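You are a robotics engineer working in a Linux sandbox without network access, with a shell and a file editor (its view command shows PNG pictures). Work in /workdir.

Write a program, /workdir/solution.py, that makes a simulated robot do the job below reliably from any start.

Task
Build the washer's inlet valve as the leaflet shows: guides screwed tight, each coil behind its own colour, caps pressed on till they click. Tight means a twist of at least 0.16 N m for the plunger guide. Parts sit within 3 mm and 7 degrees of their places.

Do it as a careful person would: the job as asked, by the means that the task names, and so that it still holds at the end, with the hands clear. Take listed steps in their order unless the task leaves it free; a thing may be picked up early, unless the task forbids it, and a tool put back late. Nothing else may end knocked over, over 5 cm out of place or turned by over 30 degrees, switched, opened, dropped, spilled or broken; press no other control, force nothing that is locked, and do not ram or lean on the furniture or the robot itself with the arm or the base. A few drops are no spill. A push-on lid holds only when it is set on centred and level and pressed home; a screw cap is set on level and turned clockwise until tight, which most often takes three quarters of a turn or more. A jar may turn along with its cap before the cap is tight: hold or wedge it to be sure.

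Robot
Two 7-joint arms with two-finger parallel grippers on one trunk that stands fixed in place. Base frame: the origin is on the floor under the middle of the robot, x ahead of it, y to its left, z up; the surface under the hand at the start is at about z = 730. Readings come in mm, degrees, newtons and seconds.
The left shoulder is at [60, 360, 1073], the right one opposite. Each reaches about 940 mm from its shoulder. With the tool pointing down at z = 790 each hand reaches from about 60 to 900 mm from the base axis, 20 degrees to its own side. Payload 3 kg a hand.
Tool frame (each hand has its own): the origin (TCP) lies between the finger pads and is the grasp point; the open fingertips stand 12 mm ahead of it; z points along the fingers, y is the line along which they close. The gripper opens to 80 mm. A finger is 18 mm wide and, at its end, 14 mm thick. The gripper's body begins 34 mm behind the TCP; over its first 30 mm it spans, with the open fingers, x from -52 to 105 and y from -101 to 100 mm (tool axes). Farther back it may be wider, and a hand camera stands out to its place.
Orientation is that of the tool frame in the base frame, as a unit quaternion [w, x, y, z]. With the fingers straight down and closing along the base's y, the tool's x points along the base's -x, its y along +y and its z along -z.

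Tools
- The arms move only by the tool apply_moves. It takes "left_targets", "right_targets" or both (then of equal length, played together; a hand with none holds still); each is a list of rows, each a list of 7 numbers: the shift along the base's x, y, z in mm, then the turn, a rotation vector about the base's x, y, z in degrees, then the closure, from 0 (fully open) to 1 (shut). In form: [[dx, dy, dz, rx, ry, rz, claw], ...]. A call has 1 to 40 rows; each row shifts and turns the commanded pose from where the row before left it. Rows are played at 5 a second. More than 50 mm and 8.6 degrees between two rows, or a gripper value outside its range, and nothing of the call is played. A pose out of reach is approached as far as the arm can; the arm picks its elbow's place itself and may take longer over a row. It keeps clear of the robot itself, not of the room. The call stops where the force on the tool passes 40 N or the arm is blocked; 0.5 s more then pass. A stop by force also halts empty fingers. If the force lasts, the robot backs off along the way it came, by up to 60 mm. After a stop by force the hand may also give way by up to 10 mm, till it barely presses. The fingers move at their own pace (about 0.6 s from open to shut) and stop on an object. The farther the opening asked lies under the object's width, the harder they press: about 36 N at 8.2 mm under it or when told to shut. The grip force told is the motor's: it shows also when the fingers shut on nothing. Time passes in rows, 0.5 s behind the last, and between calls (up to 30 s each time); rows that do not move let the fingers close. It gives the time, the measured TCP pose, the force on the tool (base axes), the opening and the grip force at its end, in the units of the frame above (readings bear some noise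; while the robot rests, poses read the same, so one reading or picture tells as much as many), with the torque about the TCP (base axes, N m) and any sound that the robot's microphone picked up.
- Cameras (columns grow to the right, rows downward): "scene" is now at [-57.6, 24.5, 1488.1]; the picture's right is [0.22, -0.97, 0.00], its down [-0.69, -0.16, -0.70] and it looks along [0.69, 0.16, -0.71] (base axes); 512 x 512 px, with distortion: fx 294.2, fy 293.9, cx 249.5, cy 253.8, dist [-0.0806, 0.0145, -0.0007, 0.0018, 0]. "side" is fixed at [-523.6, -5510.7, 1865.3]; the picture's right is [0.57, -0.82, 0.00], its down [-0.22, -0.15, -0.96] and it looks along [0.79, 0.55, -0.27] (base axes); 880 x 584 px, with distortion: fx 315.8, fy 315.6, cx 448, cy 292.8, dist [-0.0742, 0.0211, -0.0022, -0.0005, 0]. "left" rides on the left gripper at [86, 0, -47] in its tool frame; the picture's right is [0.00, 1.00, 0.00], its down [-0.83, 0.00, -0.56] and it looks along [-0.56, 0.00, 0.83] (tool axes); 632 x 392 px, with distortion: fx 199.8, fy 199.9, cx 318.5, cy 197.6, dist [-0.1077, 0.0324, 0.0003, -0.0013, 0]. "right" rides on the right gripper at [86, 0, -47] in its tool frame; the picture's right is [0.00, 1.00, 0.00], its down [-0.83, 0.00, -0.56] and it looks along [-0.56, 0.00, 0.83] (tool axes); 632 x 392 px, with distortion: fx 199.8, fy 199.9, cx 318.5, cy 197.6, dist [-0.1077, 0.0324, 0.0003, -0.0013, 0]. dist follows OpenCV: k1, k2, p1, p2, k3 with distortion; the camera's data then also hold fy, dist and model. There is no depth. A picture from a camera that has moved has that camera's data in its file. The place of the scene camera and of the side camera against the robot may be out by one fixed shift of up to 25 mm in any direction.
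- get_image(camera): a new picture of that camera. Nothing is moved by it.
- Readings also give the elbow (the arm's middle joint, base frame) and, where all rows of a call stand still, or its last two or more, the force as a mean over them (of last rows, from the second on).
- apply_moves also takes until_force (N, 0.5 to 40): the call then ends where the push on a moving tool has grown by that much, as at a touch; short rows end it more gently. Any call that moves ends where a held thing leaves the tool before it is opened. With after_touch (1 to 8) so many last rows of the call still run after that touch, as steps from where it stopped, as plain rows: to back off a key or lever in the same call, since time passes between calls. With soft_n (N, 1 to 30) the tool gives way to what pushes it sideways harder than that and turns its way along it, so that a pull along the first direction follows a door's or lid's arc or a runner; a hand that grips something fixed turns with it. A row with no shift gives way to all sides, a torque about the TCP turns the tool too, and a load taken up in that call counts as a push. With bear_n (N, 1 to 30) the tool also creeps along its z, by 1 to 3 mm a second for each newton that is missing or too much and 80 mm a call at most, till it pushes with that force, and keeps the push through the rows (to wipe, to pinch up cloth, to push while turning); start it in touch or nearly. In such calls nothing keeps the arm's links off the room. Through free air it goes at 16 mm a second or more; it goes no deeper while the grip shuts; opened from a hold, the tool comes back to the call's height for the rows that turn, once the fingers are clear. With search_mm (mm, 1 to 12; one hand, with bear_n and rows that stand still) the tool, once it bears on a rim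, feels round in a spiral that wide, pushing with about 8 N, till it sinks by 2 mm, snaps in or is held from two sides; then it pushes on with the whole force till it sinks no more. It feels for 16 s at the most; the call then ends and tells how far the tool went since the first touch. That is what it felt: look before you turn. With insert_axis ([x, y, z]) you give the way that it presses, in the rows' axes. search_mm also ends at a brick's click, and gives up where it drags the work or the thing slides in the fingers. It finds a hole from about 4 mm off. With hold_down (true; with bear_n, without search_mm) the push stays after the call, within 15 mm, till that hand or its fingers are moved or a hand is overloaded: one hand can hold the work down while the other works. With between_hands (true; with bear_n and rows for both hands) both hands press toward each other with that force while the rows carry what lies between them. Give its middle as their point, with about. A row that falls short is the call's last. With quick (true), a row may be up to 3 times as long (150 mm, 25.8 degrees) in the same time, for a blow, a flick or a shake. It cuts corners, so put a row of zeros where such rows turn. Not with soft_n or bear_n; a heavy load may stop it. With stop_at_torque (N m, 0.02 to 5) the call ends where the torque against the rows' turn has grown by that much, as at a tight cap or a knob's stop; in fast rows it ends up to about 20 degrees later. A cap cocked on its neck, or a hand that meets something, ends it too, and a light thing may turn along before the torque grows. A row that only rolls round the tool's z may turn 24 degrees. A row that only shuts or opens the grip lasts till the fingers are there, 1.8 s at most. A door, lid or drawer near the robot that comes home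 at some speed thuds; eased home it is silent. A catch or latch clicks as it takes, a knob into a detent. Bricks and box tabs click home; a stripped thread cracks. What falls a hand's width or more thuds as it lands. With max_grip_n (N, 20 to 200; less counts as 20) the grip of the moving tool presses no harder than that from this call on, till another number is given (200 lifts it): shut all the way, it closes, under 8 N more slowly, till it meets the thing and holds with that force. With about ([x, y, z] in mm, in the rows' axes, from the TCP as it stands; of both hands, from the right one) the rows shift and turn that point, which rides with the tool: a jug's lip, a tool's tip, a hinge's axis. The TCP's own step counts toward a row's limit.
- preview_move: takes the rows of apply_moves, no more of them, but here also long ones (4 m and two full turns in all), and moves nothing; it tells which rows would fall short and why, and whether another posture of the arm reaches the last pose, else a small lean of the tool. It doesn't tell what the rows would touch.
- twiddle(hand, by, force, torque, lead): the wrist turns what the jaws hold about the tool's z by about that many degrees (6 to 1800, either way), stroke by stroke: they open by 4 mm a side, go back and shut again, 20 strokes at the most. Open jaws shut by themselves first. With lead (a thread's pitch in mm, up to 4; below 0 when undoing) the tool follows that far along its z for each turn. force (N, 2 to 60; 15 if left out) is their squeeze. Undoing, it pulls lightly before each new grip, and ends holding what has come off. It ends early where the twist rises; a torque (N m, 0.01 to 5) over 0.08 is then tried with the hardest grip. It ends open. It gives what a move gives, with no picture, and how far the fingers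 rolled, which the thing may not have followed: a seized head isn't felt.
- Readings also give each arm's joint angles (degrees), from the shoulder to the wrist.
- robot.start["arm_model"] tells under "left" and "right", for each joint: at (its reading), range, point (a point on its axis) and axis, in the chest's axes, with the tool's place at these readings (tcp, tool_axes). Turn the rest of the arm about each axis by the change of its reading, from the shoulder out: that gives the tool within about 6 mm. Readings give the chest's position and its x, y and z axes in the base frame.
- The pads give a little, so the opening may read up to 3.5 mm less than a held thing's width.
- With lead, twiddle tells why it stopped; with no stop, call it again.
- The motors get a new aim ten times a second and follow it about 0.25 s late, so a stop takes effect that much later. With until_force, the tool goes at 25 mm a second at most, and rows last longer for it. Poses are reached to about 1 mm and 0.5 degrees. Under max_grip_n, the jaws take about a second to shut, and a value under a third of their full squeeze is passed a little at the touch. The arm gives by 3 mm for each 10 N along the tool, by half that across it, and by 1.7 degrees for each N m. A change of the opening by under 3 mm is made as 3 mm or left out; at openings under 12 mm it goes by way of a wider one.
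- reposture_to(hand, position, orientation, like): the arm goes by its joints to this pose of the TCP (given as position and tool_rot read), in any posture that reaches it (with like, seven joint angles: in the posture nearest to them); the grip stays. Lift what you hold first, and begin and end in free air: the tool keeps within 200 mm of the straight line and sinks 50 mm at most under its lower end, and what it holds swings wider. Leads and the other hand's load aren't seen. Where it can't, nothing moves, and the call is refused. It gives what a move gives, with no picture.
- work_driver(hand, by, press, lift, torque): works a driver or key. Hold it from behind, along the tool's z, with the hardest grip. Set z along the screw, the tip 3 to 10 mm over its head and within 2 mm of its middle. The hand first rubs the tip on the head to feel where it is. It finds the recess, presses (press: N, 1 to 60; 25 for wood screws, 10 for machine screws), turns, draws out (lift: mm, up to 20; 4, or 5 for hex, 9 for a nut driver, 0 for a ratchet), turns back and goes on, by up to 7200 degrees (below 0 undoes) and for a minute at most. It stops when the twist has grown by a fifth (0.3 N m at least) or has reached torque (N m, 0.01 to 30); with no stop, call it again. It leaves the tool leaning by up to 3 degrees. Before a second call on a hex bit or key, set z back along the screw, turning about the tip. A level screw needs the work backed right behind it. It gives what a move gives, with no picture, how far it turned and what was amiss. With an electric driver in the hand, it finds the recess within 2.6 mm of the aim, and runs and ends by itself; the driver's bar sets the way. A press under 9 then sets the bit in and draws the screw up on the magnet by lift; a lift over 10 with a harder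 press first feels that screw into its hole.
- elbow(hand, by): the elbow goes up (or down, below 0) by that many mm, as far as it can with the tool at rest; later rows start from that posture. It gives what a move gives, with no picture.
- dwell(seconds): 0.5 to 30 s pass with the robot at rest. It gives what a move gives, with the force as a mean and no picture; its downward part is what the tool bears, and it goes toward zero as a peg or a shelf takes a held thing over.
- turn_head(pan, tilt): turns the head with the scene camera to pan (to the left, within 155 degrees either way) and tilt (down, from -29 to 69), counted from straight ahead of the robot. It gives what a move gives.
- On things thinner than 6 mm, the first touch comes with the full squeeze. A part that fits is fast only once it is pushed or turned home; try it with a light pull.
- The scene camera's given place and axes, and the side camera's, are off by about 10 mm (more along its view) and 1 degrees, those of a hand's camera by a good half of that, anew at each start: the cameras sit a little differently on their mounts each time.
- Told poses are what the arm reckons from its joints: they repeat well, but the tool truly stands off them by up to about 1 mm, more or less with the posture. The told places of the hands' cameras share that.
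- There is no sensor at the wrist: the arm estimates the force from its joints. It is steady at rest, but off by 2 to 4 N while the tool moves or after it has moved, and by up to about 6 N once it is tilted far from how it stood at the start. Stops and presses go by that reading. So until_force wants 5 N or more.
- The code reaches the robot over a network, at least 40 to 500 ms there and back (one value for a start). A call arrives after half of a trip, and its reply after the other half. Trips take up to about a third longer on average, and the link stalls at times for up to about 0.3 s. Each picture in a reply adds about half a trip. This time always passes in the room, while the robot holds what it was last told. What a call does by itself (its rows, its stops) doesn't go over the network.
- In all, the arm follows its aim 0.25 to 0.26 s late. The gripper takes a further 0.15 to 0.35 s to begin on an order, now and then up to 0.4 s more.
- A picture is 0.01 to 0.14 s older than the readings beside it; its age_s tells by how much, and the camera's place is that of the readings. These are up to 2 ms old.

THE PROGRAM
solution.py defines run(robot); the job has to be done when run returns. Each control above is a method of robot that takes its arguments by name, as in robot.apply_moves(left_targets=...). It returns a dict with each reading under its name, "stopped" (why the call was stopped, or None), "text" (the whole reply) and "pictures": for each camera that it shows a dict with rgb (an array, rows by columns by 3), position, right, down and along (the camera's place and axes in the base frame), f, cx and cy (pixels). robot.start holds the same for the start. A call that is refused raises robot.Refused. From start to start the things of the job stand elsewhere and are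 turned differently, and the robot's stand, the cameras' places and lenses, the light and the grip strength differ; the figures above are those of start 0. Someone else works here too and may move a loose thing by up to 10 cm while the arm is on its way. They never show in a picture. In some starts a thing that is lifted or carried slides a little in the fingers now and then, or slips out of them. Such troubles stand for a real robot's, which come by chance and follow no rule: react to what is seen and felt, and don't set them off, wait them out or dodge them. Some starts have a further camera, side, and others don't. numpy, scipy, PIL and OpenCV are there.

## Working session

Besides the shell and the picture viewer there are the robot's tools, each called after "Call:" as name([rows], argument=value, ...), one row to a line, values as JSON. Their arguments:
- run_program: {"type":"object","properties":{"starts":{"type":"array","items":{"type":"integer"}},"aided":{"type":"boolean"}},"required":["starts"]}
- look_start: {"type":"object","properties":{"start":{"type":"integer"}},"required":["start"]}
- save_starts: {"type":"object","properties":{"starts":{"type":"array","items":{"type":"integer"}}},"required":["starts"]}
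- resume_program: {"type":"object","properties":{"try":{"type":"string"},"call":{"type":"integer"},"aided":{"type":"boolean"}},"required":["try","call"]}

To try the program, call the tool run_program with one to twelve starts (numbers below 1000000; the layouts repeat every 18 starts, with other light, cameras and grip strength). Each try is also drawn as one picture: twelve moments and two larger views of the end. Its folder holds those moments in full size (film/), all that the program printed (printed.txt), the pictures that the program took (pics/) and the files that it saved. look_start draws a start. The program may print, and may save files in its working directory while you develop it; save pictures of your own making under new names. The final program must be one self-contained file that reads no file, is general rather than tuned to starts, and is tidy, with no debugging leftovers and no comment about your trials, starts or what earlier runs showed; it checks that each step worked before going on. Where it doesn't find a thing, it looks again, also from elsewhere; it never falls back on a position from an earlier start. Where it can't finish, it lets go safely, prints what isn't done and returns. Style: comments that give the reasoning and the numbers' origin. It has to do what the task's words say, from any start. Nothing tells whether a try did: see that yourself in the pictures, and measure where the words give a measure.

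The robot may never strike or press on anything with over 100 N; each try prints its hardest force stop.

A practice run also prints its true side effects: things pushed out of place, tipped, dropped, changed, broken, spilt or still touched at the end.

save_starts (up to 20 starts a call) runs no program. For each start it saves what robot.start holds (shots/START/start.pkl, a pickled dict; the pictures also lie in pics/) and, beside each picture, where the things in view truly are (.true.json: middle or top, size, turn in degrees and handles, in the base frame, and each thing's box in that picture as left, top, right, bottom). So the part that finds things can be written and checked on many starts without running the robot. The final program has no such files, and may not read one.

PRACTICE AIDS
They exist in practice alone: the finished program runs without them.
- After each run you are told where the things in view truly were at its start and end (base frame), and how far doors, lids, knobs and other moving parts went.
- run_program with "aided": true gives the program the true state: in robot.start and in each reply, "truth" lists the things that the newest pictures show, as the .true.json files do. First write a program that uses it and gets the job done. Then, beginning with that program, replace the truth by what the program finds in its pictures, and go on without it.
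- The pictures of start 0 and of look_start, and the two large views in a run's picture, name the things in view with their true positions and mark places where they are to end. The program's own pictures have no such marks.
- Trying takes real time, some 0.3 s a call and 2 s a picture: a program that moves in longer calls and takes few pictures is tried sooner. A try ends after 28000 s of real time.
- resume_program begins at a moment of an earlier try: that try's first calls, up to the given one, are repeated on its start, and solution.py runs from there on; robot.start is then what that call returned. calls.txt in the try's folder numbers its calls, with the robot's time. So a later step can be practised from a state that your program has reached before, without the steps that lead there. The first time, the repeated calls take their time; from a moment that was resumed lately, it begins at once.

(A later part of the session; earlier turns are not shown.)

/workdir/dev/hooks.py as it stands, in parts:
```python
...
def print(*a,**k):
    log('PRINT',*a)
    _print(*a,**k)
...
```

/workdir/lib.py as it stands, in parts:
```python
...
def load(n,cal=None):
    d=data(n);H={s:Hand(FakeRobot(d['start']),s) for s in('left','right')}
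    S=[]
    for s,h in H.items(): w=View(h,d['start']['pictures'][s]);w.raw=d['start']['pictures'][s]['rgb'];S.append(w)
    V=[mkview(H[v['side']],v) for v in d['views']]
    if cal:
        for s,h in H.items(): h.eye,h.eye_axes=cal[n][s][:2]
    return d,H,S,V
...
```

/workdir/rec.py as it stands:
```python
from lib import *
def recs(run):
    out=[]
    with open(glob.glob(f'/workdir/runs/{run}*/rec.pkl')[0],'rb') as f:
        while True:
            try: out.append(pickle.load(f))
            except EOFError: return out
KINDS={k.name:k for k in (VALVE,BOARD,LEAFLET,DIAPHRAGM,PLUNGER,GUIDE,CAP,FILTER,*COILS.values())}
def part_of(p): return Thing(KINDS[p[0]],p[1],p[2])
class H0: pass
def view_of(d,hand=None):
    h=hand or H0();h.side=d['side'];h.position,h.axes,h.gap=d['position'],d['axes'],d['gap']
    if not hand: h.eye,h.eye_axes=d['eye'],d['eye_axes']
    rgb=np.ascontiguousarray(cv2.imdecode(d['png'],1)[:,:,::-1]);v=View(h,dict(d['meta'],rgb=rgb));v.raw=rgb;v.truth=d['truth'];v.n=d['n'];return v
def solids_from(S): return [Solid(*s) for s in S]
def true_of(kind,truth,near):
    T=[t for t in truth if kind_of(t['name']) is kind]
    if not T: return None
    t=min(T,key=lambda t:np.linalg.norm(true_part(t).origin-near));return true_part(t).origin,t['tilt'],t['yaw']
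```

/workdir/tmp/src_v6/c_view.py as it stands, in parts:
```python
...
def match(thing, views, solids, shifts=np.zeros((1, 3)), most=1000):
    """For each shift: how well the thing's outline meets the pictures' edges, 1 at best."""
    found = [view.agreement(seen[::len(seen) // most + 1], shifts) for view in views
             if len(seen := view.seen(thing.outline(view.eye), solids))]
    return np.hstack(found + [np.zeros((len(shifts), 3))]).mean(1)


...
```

```bash
cd /workdir && cmp solution.py tmp/final_2.py && echo "solution.py = final_2" && ls runs | tail -7 && for s in 300 302; do echo == $s; ls runs/044_start$s; cat runs/044_start$s/printed.txt; grep -v "apply_moves$\|get_image$\|preview_move$" runs/044_start$s/calls.txt | head; done; cat tmp/pv.py; ls runs/044_start300/pics | head -5; ls runs/044_start300/pics | wc -l
```

```text
solution.py = final_2
042_start216
043_start102
044_start300
044_start302
044_start303
044_start305
044_start307
== 300
calls.txt
film
film.png
pics
printed.txt
solution.py
red coil at the red seat: the right hand was stopped on its way
The valve is built.
== 302
calls.txt
film
film.png
pics
printed.txt
solution.py
plunger at the yellow seat: the right hand was stopped on its way
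The valve is built.
192 482.6 s reposture_to
from rec import *
import json
def picview(run,n,gap=50):
    f=glob.glob(f'/workdir/runs/{run}/pics/{n:03d}_*.json')[0];j=json.load(open(f));h=H0()
    h.eye=np.array([86.,0,-47]);h.eye_axes=np.array([[0,-.827,-.562],[1,0,0],[0,-.562,.827]]);C=np.array([j['right'],j['down'],j['along']]).T
    h.axes=C@np.linalg.inv(h.eye_axes);h.position=np.array(j['position'])-h.axes@h.eye;h.gap=gap;h.side='left'
    rgb=np.ascontiguousarray(cv2.imread(f[:-4]+'png')[:,:,::-1]);v=View(h,dict(j,rgb=rgb));v.raw=rgb;return v
000_left.json
000_left.png
000_right.json
000_right.png
000_scene.json
298
```

View /workdir/runs/044_start300/film.png

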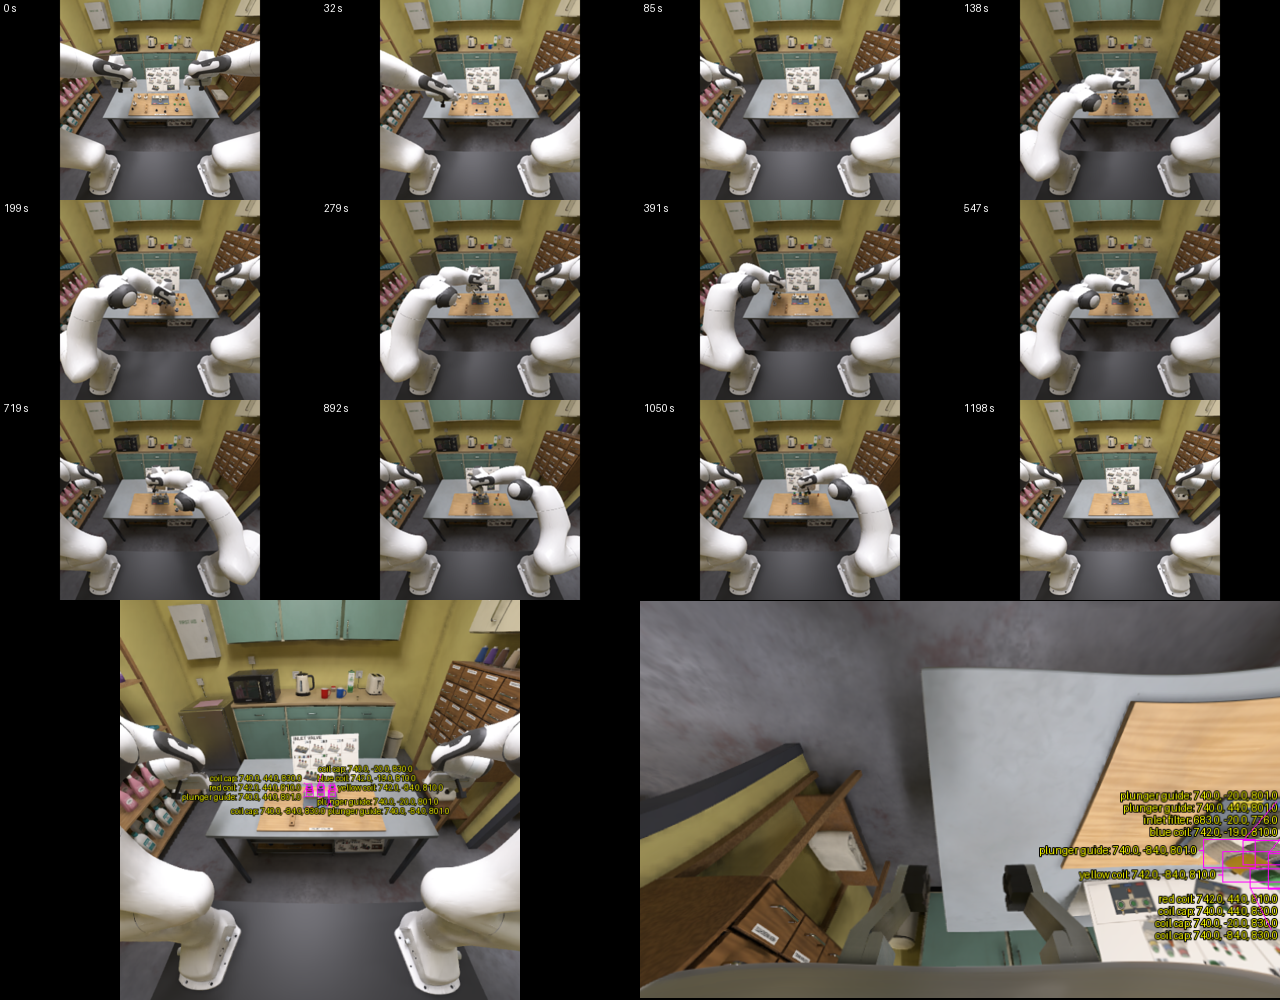

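```bash
cd /workdir && cat > tmp/seq.py <<'EOF'
"""list pictures of an unaided run with time and camera place"""
import sys,glob,json,re
run=sys.argv[1];a,b=map(float,sys.argv[2:4])
calls=[l.split() for l in open(f'/workdir/runs/{run}/calls.txt') if re.match(r'\s*\d+ ',l)]
img=[c for c in calls if c[-1]=='get_image']
fs=[f for f in sorted(glob.glob(f'/workdir/runs/{run}/pics/*.json')) if not f.split('/')[-1].startswith('000')]
print(len(img),len(fs))
for c,f in zip(img,fs):
    if a<=float(c[1])<=b: print(c[0],c[1],f.split('/')[-1][:-5],[round(x) for x in json.load(open(f))['position']])
EOF
python3 tmp/seq.py 044_start300 250 830; python3 tmp/seq.py 044_start302 300 560
```

```text
145 145
138 253.3 168_left [659, 172, 883]
143 261.7 173_left [660, 65, 936]
148 274.8 179_left [658, 66, 943]
173 361.6 209_left [782, 118, 902]
183 378.9 220_left [700, 120, 902]
187 385.2 224_left [743, 164, 873]
189 389.4 226_left [673, 250, 883]
194 398.8 232_left [658, 3, 936]
199 411.6 237_left [658, 2, 944]
224 497.9 266_left [784, 53, 900]
234 515.1 277_left [701, 56, 902]
238 522.3 281_left [628, 200, 874]
240 526.5 283_left [550, 288, 864]
245 536.5 288_left [661, -37, 917]
250 549.6 294_left [660, -37, 925]
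276 645.9 323_right [663, -119, 902]
286 663.5 333_right [718, -168, 902]
288 669.0 335_right [705, -251, 846]
290 673.8 337_right [709, -323, 862]
292 678.6 340_right [774, -290, 847]
296 683.7 344_right [731, -355, 841]
298 687.9 346_right [640, -289, 840]
306 701.6 354_right [688, 16, 910]
308 706.4 356_right [730, -83, 909]
310 711.2 358_right [801, -4, 910]
312 718.9 361_right [658, 41, 911]
314 723.0 363_right [700, -24, 912]
317 734.7 366_left [425, 66, 965]
319 737.3 368_left [556, 65, 966]
321 739.8 370_left [686, 65, 966]
323 742.8 372_left [686, 266, 966]
325 745.4 374_left [556, 266, 967]
327 748.0 376_left [427, 266, 966]
330 756.2 379_right [424, -109, 968]
332 758.8 382_right [553, -110, 968]
334 761.4 384_right [684, -109, 968]
336 764.3 386_right [683, -309, 968]
338 766.9 388_right [553, -309, 968]
340 769.5 390_right [424, -309, 969]
342 779.4 392_right [708, -269, 847]
344 784.3 394_right [708, -341, 847]
346 789.1 396_right [774, -310, 846]
350 794.0 400_right [731, -373, 841]
352 798.2 402_right [641, -306, 840]
357 808.2 408_right [650, 42, 908]
362 820.3 413_right [650, 44, 915]
364 822.5 415_right [658, 41, 910]
366 827.9 417_right [762, -6, 903]
168 168
110 307.2 133_right [666, -127, 865]
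115 315.3 139_right [665, -126, 873]
120 327.8 145_left [604, 104, 861]
122 332.2 147_left [488, 79, 857]
127 341.3 152_left [666, 87, 887]
132 349.1 158_left [666, 88, 901]
137 361.0 163_right [482, -85, 849]
139 365.4 166_right [446, -191, 858]
144 375.2 171_right [666, -63, 886]
149 383.6 176_right [666, -62, 894]
152 394.0 180_left [453, 217, 861]
154 398.4 182_left [474, 290, 861]
158 404.0 186_left [433, 197, 852]
160 408.4 188_left [440, 321, 834]
170 428.1 199_left [478, 218, 867]
172 432.6 202_left [498, 292, 867]
176 439.2 206_left [490, 173, 850]
178 445.6 208_left [440, 297, 785]
188 468.7 219_left [488, 209, 867]
190 473.1 221_left [508, 282, 867]
196 490.5 228_right [589, 185, 849]
198 494.9 230_right [474, 177, 859]
206 509.7 239_right [682, 16, 896]
208 514.8 241_right [731, -88, 896]
210 519.8 243_right [806, 1, 897]
212 527.9 245_right [685, -63, 895]
214 532.4 247_right [719, -139, 896]
217 544.1 251_left [411, 71, 984]
219 547.0 253_left [542, 71, 983]
221 549.8 255_left [672, 72, 983]
223 553.1 257_left [672, 272, 983]
225 555.9 259_left [541, 271, 983]
227 558.7 261_left [411, 271, 983]
```

```bash
cd /workdir && cat > tmp/mont.py <<'EOF'
import sys,cv2,numpy as np,glob
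out=sys.argv[1];T=[]
for a in sys.argv[2:]:
    run,n=a.split(':');f=glob.glob(f'/workdir/runs/{run}/pics/{int(n):03d}_*.png')[0]
    im=cv2.imread(f)[60:340,158:478];im=cv2.resize(im,None,fx=1.5,fy=1.5,interpolation=cv2.INTER_CUBIC)
    cv2.putText(im,a,(4,18),0,.55,(0,255,255),2);T.append(im)
while len(T)%3: T.append(T[0]*0)
cv2.imwrite(out,np.vstack([np.hstack(T[i:i+3]) for i in range(0,len(T),3)]))
EOF
r=044_start300; q=044_start302; python3 tmp/mont.py tmp/m_044a.png $r:173 $r:346 $r:392 $q:221 $q:230 $q:239; sed -n '298,307p' runs/$r/calls.txt; sed -n '198,207p' runs/$q/calls.txt; python3 tmp/seq.py 044_start305 150 480; python3 tmp/seq.py 044_start307 150 480
```

```text
298 687.9 s get_image
299 689.8 s apply_moves
300 692.0 s apply_moves
301 693.6 s apply_moves
302 695.5 s apply_moves
303 697.1 s apply_moves
304 698.5 s apply_moves
305 701.5 s apply_moves
306 701.6 s get_image
307 706.3 s apply_moves
198 494.9 s get_image
199 497.0 s apply_moves
200 499.3 s apply_moves
201 500.8 s apply_moves
202 502.3 s apply_moves
203 504.0 s apply_moves
204 505.3 s apply_moves
205 509.5 s apply_moves
206 509.7 s get_image
207 514.5 s apply_moves
123 123
62 160.1 080_left [665, 24, 865]
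67 169.3 087_left [666, 24, 872]
71 177.2 091_left [665, 124, 848]
73 182.3 094_left [599, 218, 836]
78 193.8 100_left [659, -37, 849]
83 203.3 105_left [660, -37, 855]
88 217.8 111_right [723, -12, 870]
90 222.9 114_right [765, -107, 830]
95 233.5 119_right [672, -24, 858]
100 243.2 125_right [672, -24, 865]
105 256.3 131_left [748, 337, 855]
107 261.4 133_left [706, 228, 857]
112 273.0 139_left [654, -20, 886]
117 283.0 145_left [654, -20, 893]
122 299.6 151_right [425, 261, 844]
124 304.7 153_right [444, 150, 849]
129 316.9 159_right [681, -144, 887]
134 326.5 164_right [681, -143, 896]
139 339.8 170_left [763, 222, 877]
141 345.0 172_left [657, 173, 884]
146 355.7 178_left [658, 66, 936]
151 370.6 183_left [657, 66, 943]
176 466.1 212_left [781, 119, 900]
130 130
62 153.8 080_left [717, 122, 864]
68 163.5 087_left [717, 124, 871]
72 170.6 091_left [509, 212, 830]
74 175.2 094_left [437, 307, 824]
79 185.8 100_left [699, 40, 849]
84 193.9 106_left [700, 40, 855]
88 199.7 110_left [701, 162, 848]
90 204.3 113_left [638, 255, 857]
95 213.5 118_left [707, 166, 886]
100 222.2 124_left [709, 167, 894]
104 228.5 129_left [591, 87, 848]
106 233.2 131_left [480, 68, 858]
111 243.5 137_left [716, 123, 886]
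116 252.2 142_left [715, 123, 893]
120 258.2 147_left [817, 289, 847]
122 262.9 149_left [794, 385, 828]
127 273.8 155_left [698, 42, 858]
132 282.6 160_left [698, 41, 865]
136 288.2 164_left [769, 180, 876]
138 292.8 167_left [706, 272, 883]
143 302.4 172_left [707, 166, 935]
148 316.5 178_left [707, 166, 942]
173 406.0 207_left [821, 222, 901]
183 424.6 218_left [739, 215, 902]
187 429.2 222_left [804, 404, 877]
189 433.8 225_left [718, 330, 883]
194 444.0 230_left [707, 104, 936]
199 458.0 236_left [707, 102, 943]
```

View /workdir/tmp/m_044a.png

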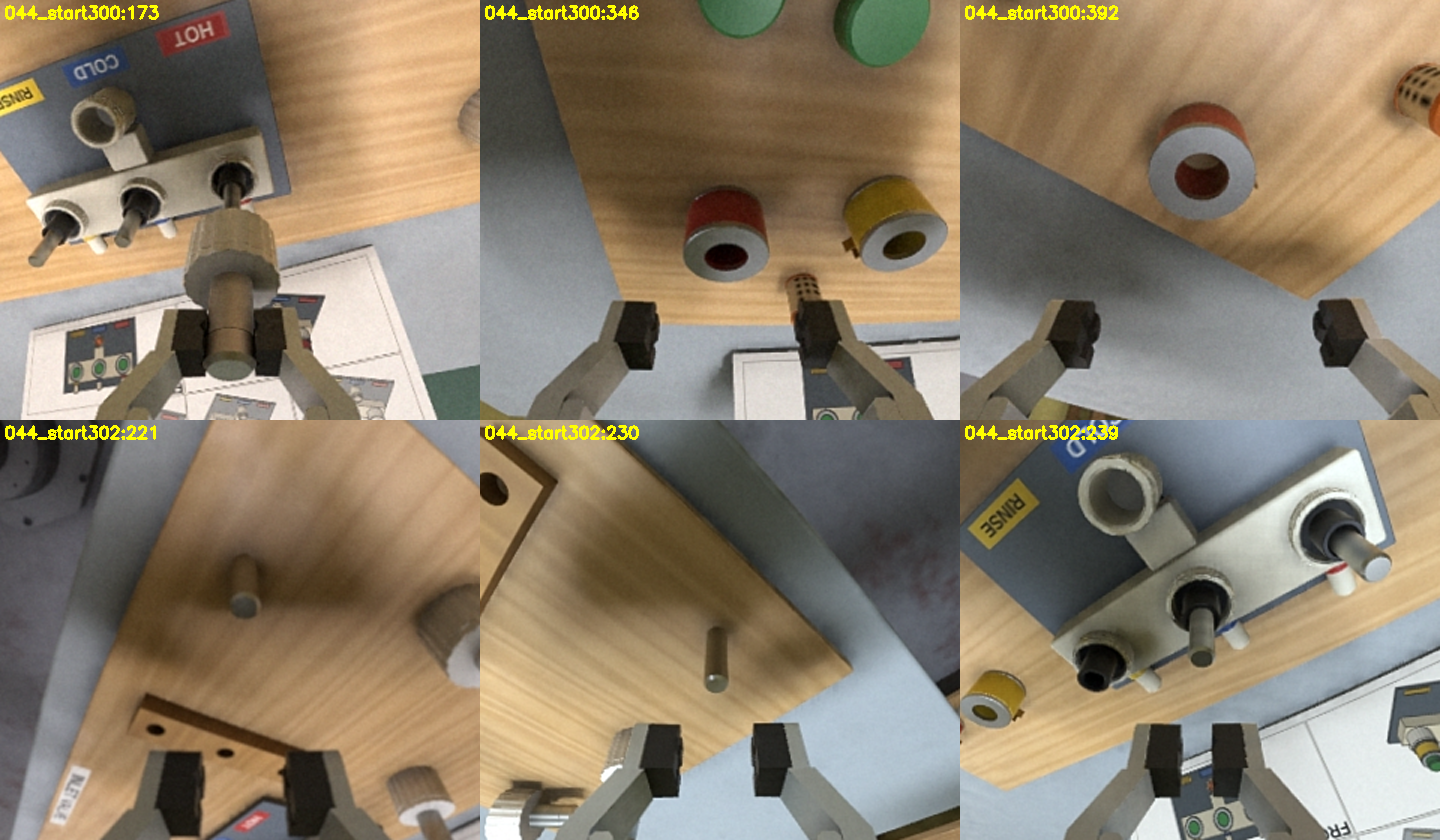

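```bash
cd /workdir && python3 tmp/mont.py tmp/m_044b.png 044_start305:178 044_start307:172 044_start307:236; cmp solution.py tmp/final_2.py && echo same
```

```text
same
```

View /workdir/tmp/m_044b.png

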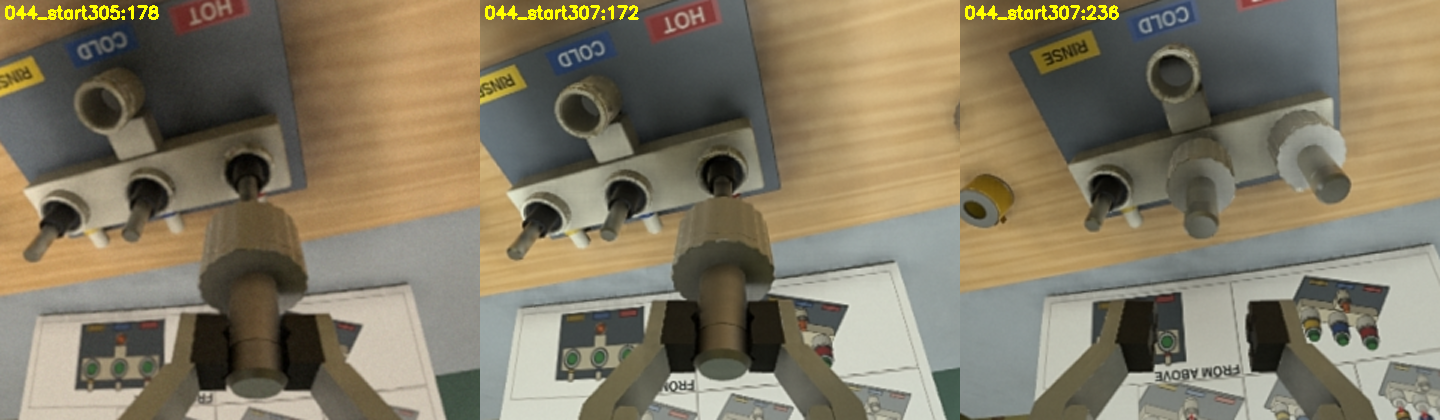

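Call:
run_program(starts=[308,309,310,312,313])

```text
start 308: the program ran to its end; ended at 1551 s after 588 calls; force stops 1, the hardest at 40 N; side effects: none; picture: runs/045_start308/film.png
truly, at the start (base frame, mm): diaphragm middle [628.0, 441.0, 741.0], turned 6.0 degrees; plunger middle [689.0, 389.0, 758.0], turned 10.0 degrees; red coil middle [633.0, -185.0, 753.0], turned -90.0 degrees; diaphragm middle [712.0, 238.0, 751.0], turned 140.0 degrees; plunger middle [418.0, 67.0, 758.0], turned -161.0 degrees; blue coil middle [464.0, -75.0, 753.0], turned 28.0 degrees; diaphragm middle [488.0, 358.0, 751.0], turned -55.0 degrees; plunger middle [629.0, 370.0, 758.0], turned -65.0 degrees; yellow coil middle [638.0, -100.0, 753.0], turned -90.0 degrees; inlet filter middle [454.0, -279.0, 740.0], turned -179.0 degrees; plunger guide middle [658.0, 234.0, 760.0], turned -7.0 degrees; coil cap middle [558.0, -77.0, 746.0], turned -149.0 degrees; plunger guide middle [655.0, 330.0, 771.0], turned -90.0 degrees; coil cap middle [545.0, -142.0, 746.0], turned -90.0 degrees; plunger guide middle [540.0, 365.0, 771.0], turned -90.0 degrees; coil cap middle [545.0, -204.0, 746.0], turned -90.0 degrees
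truly, at the end (base frame, mm): red coil middle [644.0, 145.0, 810.0], turned -91.0 degrees; blue coil middle [643.0, 80.0, 810.0], turned -90.0 degrees; yellow coil middle [643.0, 17.0, 810.0], turned -91.0 degrees; inlet filter middle [583.0, 81.0, 776.0], turned 94.0 degrees; plunger guide middle [640.0, 17.0, 801.0], turned 73.0 degrees; coil cap middle [641.0, 145.0, 830.0], turned -149.0 degrees; plunger guide middle [641.0, 145.0, 801.0], turned -106.0 degrees; coil cap middle [640.0, 81.0, 830.0], turned -90.0 degrees; plunger guide middle [640.0, 81.0, 801.0], turned -105.0 degrees; coil cap middle [640.0, 17.0, 830.0], turned -74.0 degrees
The valve is built.

start 309: the program ran to its end; ended at 1754 s after 757 calls; force stops 0; side effects: none; picture: runs/045_start309/film.png
truly, at the start (base frame, mm): diaphragm middle [691.0, 293.0, 751.0], turned -133.0 degrees; plunger middle [532.0, -62.0, 758.0], turned -131.0 degrees; red coil middle [682.0, -285.0, 753.0], turned -90.0 degrees; diaphragm middle [522.0, -10.0, 751.0], turned -61.0 degrees; plunger middle [780.0, 12.0, 758.0], turned -162.0 degrees; blue coil middle [512.0, -190.0, 753.0], turned -90.0 degrees; diaphragm middle [521.0, 288.0, 751.0], turned -87.0 degrees; plunger middle [764.0, -85.0, 758.0], turned 134.0 degrees; yellow coil middle [687.0, -200.0, 753.0], turned -90.0 degrees; inlet filter middle [474.0, -244.0, 762.0], turned 86.0 degrees; plunger guide middle [707.0, 140.0, 760.0], turned -78.0 degrees; coil cap middle [595.0, -180.0, 746.0], turned -90.0 degrees; plunger guide middle [705.0, 230.0, 771.0], turned -90.0 degrees; coil cap middle [595.0, -242.0, 746.0], turned -90.0 degrees; plunger guide middle [590.0, 265.0, 771.0], turned -90.0 degrees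; coil cap middle [602.0, -292.0, 746.0], turned -80.0 degrees
truly, at the end (base frame, mm): diaphragm middle [691.0, -19.0, 781.0], turned -133.0 degrees; plunger middle [691.0, -84.0, 799.0], turned -132.0 degrees; red coil middle [694.0, 45.0, 810.0], turned -91.0 degrees; diaphragm middle [691.0, 45.0, 781.0], turned -61.0 degrees; plunger middle [691.0, 45.0, 799.0], turned -162.0 degrees; blue coil middle [693.0, -19.0, 810.0], turned -90.0 degrees; diaphragm middle [690.0, -83.0, 781.0], turned -117.0 degrees; plunger middle [691.0, -19.0, 799.0], turned 136.0 degrees; yellow coil middle [694.0, -84.0, 810.0], turned -92.0 degrees; inlet filter middle [634.0, -19.0, 776.0], turned 89.0 degrees; plunger guide middle [691.0, -19.0, 801.0], turned 61.0 degrees; coil cap middle [691.0, 45.0, 830.0], turned -73.0 degrees; plunger guide middle [691.0, -83.0, 801.0], turned -29.0 degrees; coil cap middle [691.0, -19.0, 830.0], turned -105.0 degrees; plunger guide middle [691.0, 45.0, 801.0], turned -91.0 degrees; coil cap middle [691.0, -83.0, 830.0], turned -61.0 degrees
guide at the red seat: the left hand was stopped on its way
guide at the yellow seat: the left hand was stopped on its way
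guide at the yellow seat: the left hand was stopped on its way
The valve is built.

start 310: the program ran to its end; ended at 1291 s after 587 calls; force stops 0; side effects: none; picture: runs/045_start310/film.png
truly, at the start (base frame, mm): diaphragm middle [511.0, 257.0, 751.0], turned 100.0 degrees; plunger middle [523.0, -11.0, 758.0], turned -147.0 degrees; red coil middle [732.0, -235.0, 753.0], turned -90.0 degrees; diaphragm middle [726.0, 370.0, 746.0], turned -127.0 degrees; plunger middle [797.0, 169.0, 758.0], turned 175.0 degrees; blue coil middle [562.0, -140.0, 753.0], turned -90.0 degrees; diaphragm middle [569.0, 102.0, 751.0], turned 5.0 degrees; plunger middle [625.0, 354.0, 758.0], turned 109.0 degrees; yellow coil middle [737.0, -150.0, 753.0], turned -90.0 degrees; inlet filter middle [523.0, -324.0, 740.0], turned 0.0 degrees; plunger guide middle [743.0, 208.0, 760.0], turned -153.0 degrees; coil cap middle [645.0, -130.0, 746.0], turned -90.0 degrees; plunger guide middle [755.0, 280.0, 771.0], turned -90.0 degrees; coil cap middle [642.0, -211.0, 746.0], turned -176.0 degrees; plunger guide middle [640.0, 315.0, 771.0], turned -90.0 degrees; coil cap middle [645.0, -254.0, 746.0], turned -90.0 degrees
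truly, at the end (base frame, mm): red coil middle [742.0, 96.0, 810.0], turned -91.0 degrees; blue coil middle [742.0, 32.0, 810.0], turned -90.0 degrees; yellow coil middle [743.0, -32.0, 810.0], turned -90.0 degrees; inlet filter middle [682.0, 31.0, 776.0], turned 9.0 degrees; plunger guide middle [740.0, -32.0, 801.0], turned 76.0 degrees; coil cap middle [739.0, 96.0, 830.0], turned -75.0 degrees; plunger guide middle [739.0, 96.0, 801.0], turned -100.0 degrees; coil cap middle [740.0, 32.0, 830.0], turned -177.0 degrees; plunger guide middle [740.0, 32.0, 801.0], turned -105.0 degrees; coil cap middle [740.0, -32.0, 830.0], turned -90.0 degrees
The valve is built.

start 312: the program ran to its end; ended at 1836 s after 852 calls; force stops 0; side effects: none; picture: runs/045_start312/film.png
truly, at the start (base frame, mm): diaphragm middle [622.0, 74.0, 751.0], turned -77.0 degrees; plunger middle [639.0, 183.0, 758.0], turned -149.0 degrees; red coil middle [783.0, -135.0, 753.0], turned -90.0 degrees; diaphragm middle [537.0, 134.0, 741.0], turned -99.0 degrees; plunger middle [634.0, 111.0, 758.0], turned 8.0 degrees; blue coil middle [642.0, -58.0, 753.0], turned -134.0 degrees; diaphragm middle [656.0, 474.0, 741.0], turned 97.0 degrees; plunger middle [626.0, 405.0, 758.0], turned -122.0 degrees; yellow coil middle [788.0, -50.0, 753.0], turned -90.0 degrees; inlet filter middle [839.0, -136.0, 762.0], turned -74.0 degrees; plunger guide middle [790.0, 300.0, 771.0], turned -90.0 degrees; coil cap middle [695.0, -30.0, 746.0], turned -90.0 degrees; plunger guide middle [805.0, 380.0, 771.0], turned -90.0 degrees; coil cap middle [695.0, -92.0, 746.0], turned -90.0 degrees; plunger guide middle [690.0, 415.0, 771.0], turned -90.0 degrees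; coil cap middle [695.0, -154.0, 746.0], turned -90.0 degrees
truly, at the end (base frame, mm): diaphragm middle [792.0, 194.0, 781.0], turned -59.0 degrees; plunger middle [792.0, 194.0, 799.0], turned -149.0 degrees; red coil middle [794.0, 194.0, 810.0], turned -91.0 degrees; diaphragm middle [791.0, 130.0, 781.0], turned -100.0 degrees; plunger middle [791.0, 130.0, 799.0], turned 6.0 degrees; blue coil middle [793.0, 130.0, 810.0], turned -90.0 degrees; diaphragm middle [791.0, 66.0, 781.0], turned 97.0 degrees; plunger middle [791.0, 66.0, 799.0], turned -138.0 degrees; yellow coil middle [794.0, 66.0, 810.0], turned -91.0 degrees; inlet filter middle [839.0, -136.0, 762.0], turned -74.0 degrees; plunger guide middle [792.0, 194.0, 801.0], turned -90.0 degrees; coil cap middle [792.0, 194.0, 830.0], turned -75.0 degrees; plunger guide middle [791.0, 130.0, 801.0], turned -105.0 degrees; coil cap middle [791.0, 130.0, 830.0], turned -91.0 degrees; plunger guide middle [791.0, 66.0, 801.0], turned -105.0 degrees; coil cap middle [716.0, -35.0, 746.0], turned -90.0 degrees
diaphragm at the red seat: the left hand was stopped on its way
cap at the yellow seat: the left hand was stopped on its way
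cap at the yellow seat: the cap at the yellow seat didn't go in
cap at the yellow seat: the cap at the yellow seat didn't go in
cap at the yellow seat: the cap at the yellow seat didn't go in
cap at the yellow seat: the cap at the yellow seat didn't go in
cap at the yellow seat: the cap at the yellow seat didn't go in
cap at the yellow seat: the cap at the yellow seat didn't go in
Not done: cap at the yellow seat, filter at the inlet

start 313: the program ran to its end; ended at 1315 s after 575 calls; force stops 0; side effects: none; picture: runs/045_start313/film.png
truly, at the start (base frame, mm): diaphragm middle [336.0, -133.0, 741.0], turned -79.0 degrees; plunger middle [396.0, -161.0, 758.0], turned 41.0 degrees; red coil middle [582.0, -335.0, 753.0], turned -90.0 degrees; diaphragm middle [508.0, 66.0, 751.0], turned 86.0 degrees; plunger middle [557.0, 189.0, 758.0], turned 107.0 degrees; blue coil middle [412.0, -240.0, 753.0], turned -90.0 degrees; diaphragm middle [355.0, 63.0, 751.0], turned -13.0 degrees; plunger middle [363.0, 239.0, 758.0], turned 154.0 degrees; yellow coil middle [587.0, -250.0, 753.0], turned -90.0 degrees; inlet filter middle [352.0, -289.0, 762.0], turned 59.0 degrees; plunger guide middle [590.0, 100.0, 771.0], turned -90.0 degrees; coil cap middle [495.0, -230.0, 746.0], turned -90.0 degrees; plunger guide middle [605.0, 180.0, 771.0], turned -90.0 degrees; coil cap middle [495.0, -292.0, 746.0], turned -90.0 degrees; plunger guide middle [479.0, 193.0, 760.0], turned -17.0 degrees; coil cap middle [479.0, -350.0, 746.0], turned 50.0 degrees
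truly, at the end (base frame, mm): red coil middle [594.0, -6.0, 810.0], turned -92.0 degrees; blue coil middle [593.0, -71.0, 810.0], turned -91.0 degrees; yellow coil middle [593.0, -134.0, 810.0], turned -91.0 degrees; inlet filter middle [533.0, -71.0, 776.0], turned 59.0 degrees; plunger guide middle [591.0, -7.0, 801.0], turned -90.0 degrees; coil cap middle [591.0, -7.0, 830.0], turned -74.0 degrees; plunger guide middle [591.0, -71.0, 801.0], turned -109.0 degrees; coil cap middle [591.0, -71.0, 830.0], turned -90.0 degrees; plunger guide middle [591.0, -135.0, 801.0], turned 58.0 degrees; coil cap middle [591.0, -135.0, 830.0], turned 63.0 degrees
plunger at the blue seat: the right hand was stopped on its way
The valve is built.
```

```bash
cd /workdir && cmp solution.py tmp/final_2.py && echo same; python3 tmp/seq.py 045_start312 1060 1330; cat src/f_search.py
```

```text
same
245 245
496 1074.3 548_left [735, 84, 914]
498 1079.1 550_left [771, 199, 914]
500 1083.8 552_left [861, 118, 913]
502 1091.1 554_left [713, 51, 928]
504 1095.2 556_left [746, 134, 927]
506 1100.8 558_left [464, 223, 973]
508 1103.2 561_left [594, 223, 973]
510 1105.7 563_left [724, 223, 973]
512 1108.6 565_left [724, 423, 973]
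514 1111.1 567_left [594, 423, 973]
516 1113.5 569_left [465, 423, 973]
519 1121.4 572_right [471, 38, 976]
521 1123.9 574_right [600, 37, 976]
523 1126.2 576_right [664, 3, 976]
525 1129.0 578_right [731, -163, 976]
527 1131.5 580_right [601, -163, 975]
529 1134.0 582_right [471, -163, 975]
534 1148.8 587_left [695, 67, 879]
536 1152.9 589_left [822, 52, 866]
541 1161.1 594_left [809, 136, 933]
556 1201.9 610_left [736, 83, 914]
558 1206.7 612_left [772, 199, 914]
560 1211.3 614_left [862, 117, 914]
562 1218.8 616_left [713, 51, 928]
564 1222.9 618_left [745, 134, 927]
566 1228.6 621_left [465, 222, 973]
568 1231.0 623_left [595, 223, 972]
570 1233.5 625_left [725, 223, 973]
572 1236.4 627_left [724, 422, 973]
574 1238.9 629_left [594, 423, 972]
576 1241.3 631_left [465, 423, 973]
579 1249.2 634_right [471, 38, 975]
581 1251.8 636_right [601, 37, 976]
583 1254.0 638_right [664, 2, 976]
585 1256.9 640_right [731, -163, 976]
587 1259.4 642_right [601, -163, 976]
589 1261.9 644_right [470, -162, 976]
594 1277.4 649_left [756, 28, 839]
596 1281.6 651_left [641, 6, 843]
601 1290.2 656_left [715, 109, 911]
616 1328.9 672_left [735, 82, 914]


# -- Finding loose parts ---------------------------------------------------------------------------

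# How far a first guess at a loose part is off, in mm along and degrees about x, y and z.
STANDING, LYING = (3, 3, 0, 0, 0, 0), (3, 3, 1, 3, 3, 8)
PLATE_EDGES = np.vstack(
    [rectangle(-96, 40, -100, 100, z, 1.5) for z in (0, PLATE)]
    + [rectangle(-92, -78, y - 21, y + 21, PLATE + 1, 1.5) for y in SEATS.values()])


class Evidence:
    """A view in which the edges of things already known count neither for nor against a part."""

    def __init__(self, view, room, others=()):
        self.view = view
        self.free = np.zeros(view.size[::-1], np.uint8)
        self.free[4:-4, 4:-4] = 1
        board, valve, leaflet = room.board, room.valve, room.leaflet
        self.board = board.solids[1].moved(*view.local(np.zeros(3), np.eye(3)))
        edges = np.vstack([board.outline(view.eye), placed(PLATE_EDGES, valve.origin, valve.axes)])
        for pixel in np.int32(view.pixels(view.seen(edges, valve.solids)[:, :3]) + 0.5):
            cv2.circle(self.free, tuple(pixel), 2, 0, -1)
        self.blank(view.pixels(leaflet.at(LEAFLET.edges[:, :3])))
        self.cover([solid.moved(view.position, view.axes) for solid in gripper(view.gap)]
                   + room.assembly()[1:] + solids_of(others))
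        # The board's wood is the reference for colours, as each camera has its own cast.
        cells = view.pixels(board.at(grid((-220, 80, 20), (-310, 310, 20), 0)))
        cells = cells[sample(self.free, cells) > 0]
        self.wood = np.median(view.tones(cells if len(cells) > 20 else grid(300, (0, 390, 9))), 0)

    def blank(self, pixels):
        corners = [np.int32(np.clip(pixels, -2000, 2000) * 8)]
        cv2.fillPoly(self.free, corners, 0, shift=3)
        cv2.polylines(self.free, corners, True, 0, 3, shift=3)

    def cover(self, solids):
        for solid in solids:
            pixels = np.float32(self.view.pixels(solid.points(8)))
            if self.view.inside(pixels).any():
                self.blank(cv2.convexHull(pixels)[:, 0])
        edges = np.dstack([self.view.edges, np.ones_like(self.free)])
        self.soft = cv2.GaussianBlur(edges * self.free[..., None], (0, 0), 1.3)

    def paint(self, pixels, name):
        """How well the colours at these pixels suit a paint, from 0 to 1."""
        red, green, blue = np.moveaxis(self.view.tones(pixels) - self.wood, -1, 0)
        colour = np.stack([red - green, blue - green, (red + green + blue) / 3], -1)
        usual, spread = PAINTS[name]
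        return np.exp(-0.5 * np.square((colour - usual) / spread).sum(-1))


def coat(kind, angles):
    """Points on a part's painted side: on its uppermost cylinder, but on a guide's nut."""
    radius, low, high = kind.cylinders[0 if kind is GUIDE else -1]
    return np.float32([turn(z=angle) @ (radius, 0, low + share * (high - low))
                       for angle in angles for share in (0.3, 0.6)])


def painted(paint):
    """What a score is worth where the colours suit the paint so well; in shade 0.5 is usual."""
    return np.minimum(0.25 + 1.4 * paint, 1)


def weakest(agreement, free, normals):
    """The agreement in the direction that has least: one long edge suits half of many outlines."""
    angles = np.radians(range(0, 360, 45))
    share = np.square((1 + normals @ np.float32([np.cos(angles), np.sin(angles)])) / 2)
    return ((agreement[:, None] @ share) / (free[:, None] @ share + 0.5)).min((1, 2))


def weigh(kind, centres, axes, evidence, rough=False):
    """Scores many guesses at a part: how its outline meets edges, and how its paint suits.

    Near views count most. A third of a view's worth of doubt is added, so that a guess that is
    hardly seen can't score high.
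    """
    edges, seen = np.zeros(len(centres)), np.full(len(centres), 0.3)
    paint, coated = np.zeros(len(centres)), np.full(len(centres), 0.05)
    side = coat(kind, (-35, 35))
    for e in evidence:
        origin, camera = e.view.local(np.zeros(3), np.eye(3))
        middles = np.float32(origin + centres @ camera.T)
        distance = np.linalg.norm(middles, axis=1)
        use = np.flatnonzero(e.view.inside(e.view.lens(middles)) & (distance < 420))
        middles, weight = middles[use, None], np.minimum(250 / distance[use], 1.6) ** 2
        up, sight = np.float32(axes[use] @ camera.T), -unit(middles[:, 0])
        rise = np.clip((sight * up).sum(1), -1, 1)
        toward = unit(sight - rise[:, None] * up)
        frames = np.stack([toward, np.cross(up, toward), up], 1)
        outline = kind.outlines[np.int32(15.5 + np.arcsin(rise) * 30 / np.pi)]
        points = middles + outline[..., :3] @ frames
        pixels = e.view.lens(points)
        ax, ay = np.moveaxis(unit(e.view.lens(points + outline[..., 3:] @ frames) - pixels), -1, 0)
        normals = np.stack([ay * ay - ax * ax, -2 * ax * ay], -1)
        if rough:
            found = sample(e.soft, pixels)
            agreement, free = (found[..., :2] * normals).sum(-1), found[..., 2]
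        else:
            free = sample(e.free, pixels) * ~e.board.hides(
                points.reshape(-1, 3), np.zeros(3)).reshape(points.shape[:2])
            agreement = (sample(e.view.edges, pixels) * normals).sum(-1) * free
            agreement = (agreement + free * weakest(agreement, free, normals)[:, None]) / 2
        edges[use] += weight * agreement.mean(1)
        seen[use] += weight * free.mean(1)
        pixels = e.view.lens(middles + side @ frames)
        counts = sample(e.soft, pixels)[..., 2] * (weight * (1 - rise ** 2))[:, None] / len(side)
        paint[use] += (e.paint(pixels, kind.paint) * counts).sum(1)
        coated[use] += counts.sum(1)
    return edges / seen * painted(paint / coated)


def busy_cells(cells, evidence):
    """Those cells that have an unexplained edge within 7 pixels in most views."""
    busy, seen = np.zeros(len(cells)), np.full(len(cells), 0.2)
    for e in evidence:
        strength = cv2.dilate(np.hypot(e.soft[..., 0], e.soft[..., 1]), np.ones((15, 15)))
        pixels = e.view.pixels(cells + 8 * UP)
        weight = np.minimum(250 / np.linalg.norm(cells - e.view.eye, axis=1), 1.6) ** 4
        weight *= sample(e.soft, pixels)[:, 2]
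        busy += weight * sample(strength, pixels)
        seen += weight
    return cells[busy / seen > 0.3]


def guesses(kind, tilt, cells, evidence, count):
    """The best few distinct places and headings for a part that rests at this tilt."""
    headings = [0] if tilt % 180 == 0 else range(0, 180 if kind.reversible else 360, 15)
    axes = np.array([turn(z=h) @ turn(y=tilt) @ UP for h in headings])
    centres = np.repeat(cells + kind.rest_height(tilt) * UP, len(axes), axis=0)
    axes = np.tile(axes, (len(cells), 1))
    score = np.concatenate([weigh(kind, centres[i:i + 5000], axes[i:i + 5000], evidence, True)
                            for i in range(0, len(centres) + 1, 5000)])
    for _ in range(count):
        if len(score) and score.max() > 0.12:
            best = score.argmax()
            score[np.linalg.norm(centres - centres[best], axis=1) < kind.size] = 0
            yield Thing(kind, centres[best], axes_along(axes[best]))


def overlap(part, other):
    points = np.vstack([part.origin, part.at(part.kind.points)])
    return not clear(points, [solid.grown(-2.5) for solid in other.solids])


def find_parts(wanted, cells, views, room, others=()):
    """Finds the wanted kinds over the cells: standing ones, then lying ones, then leaning ones.

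    Each find is blanked out, so that a guide's tube isn't also taken for a plunger. Real parts
    score 0.4 to 0.8; shadows and lettering stay under 0.3, and so may a half hidden plunger.
    """
    def merit(part):
        """Large parts first, as small ones fit their details; leaning ones and old errors last."""
        leaning = min(abs(part.tilt - tilt) for tilt in (0, *part.kind.tilts)) > 8
        return part.score * part.kind.size ** 0.25 * 0.7 ** (room.tries(part) + leaning / 2)

    evidence = [Evidence(view, room, others) for view in views]
    known = room.board.solids + room.assembly()
    wanted, found, pool = list(wanted), [], [part for part in room.loose if part not in others]
    for stage, needed in enumerate((0.5, 0.4, 0.22)):
        cells = busy_cells(cells, evidence)
        for kind in dict.fromkeys(wanted):
            places, count = cells, wanted.count(kind) + 3
            if stage == 2:
                # A part may lean on another thing at any angle, near a poor match for its kind.
                near = np.zeros(len(cells), bool)
                for part in [part for part in pool if part.kind is kind][:count]:
                    near |= np.linalg.norm((cells - part.origin)[:, :2], axis=1) < 10
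                places, count = np.vstack([cells[near] + lift * UP for lift in (-5, 0, 5)]), 1
            any_tilt = range(15, 90 if kind.reversible else 180, 15)
            for tilt in ([0], [0, *kind.tilts], any_tilt)[stage]:
                for part in guesses(kind, tilt, places, evidence, count):
                    near = [view for view in views if np.linalg.norm(view.eye - part.origin) < 380]
                    pool.append(fit(part, near, known, LYING if tilt % 180 else STANDING))
        while True:
            pool = [p for p in pool if p.kind in wanted and not any(overlap(p, f) for f in found)]
            for part in pool:
                part.score = weigh(part.kind, part.origin[None], part.axis[None], evidence)[0]
            pool.sort(key=merit, reverse=True)
            best = next((part for part in pool if part.score > needed
                         and (stage == 2 or not room.tries(part))), None)
            if not best:
                break
            found.append(best)
            wanted.remove(best.kind)
            for e in evidence:
                e.cover(best.solids)
    return found
```

```bash
cd /workdir && python3 tmp/seq.py 045_start312 1000 1070; cat > tmp/mont2.py <<'EOF'
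import sys,cv2,numpy as np,glob
out=sys.argv[1];T=[]
for a in sys.argv[2:]:
    run,n=a.split(':');f=glob.glob(f'/workdir/runs/{run}/pics/{int(n):03d}_*.png')[0]
    im=cv2.imread(f)[130:310,218:418];im=cv2.resize(im,None,fx=2.4,fy=2.4,interpolation=cv2.INTER_CUBIC)
    cv2.putText(im,a,(4,18),0,.55,(0,255,255),2);T.append(im)
while len(T)%3: T.append(T[0]*0)
cv2.imwrite(out,np.vstack([np.hstack(T[i:i+3]) for i in range(0,len(T),3)]))
EOF
r=045_start312; python3 tmp/mont2.py tmp/m_045a.png $r:587 $r:589 $r:594 $r:649 $r:651 $r:656
```

```text
245 245
457 1007.5 508_left [709, 215, 911]
464 1020.1 515_left [707, 214, 915]
468 1025.5 519_left [730, -25, 839]
470 1029.6 521_left [616, -48, 834]
475 1038.3 526_left [711, 174, 903]
482 1050.4 534_left [712, 174, 908]
486 1055.8 538_left [610, -185, 840]
488 1059.8 540_left [627, -87, 817]
```

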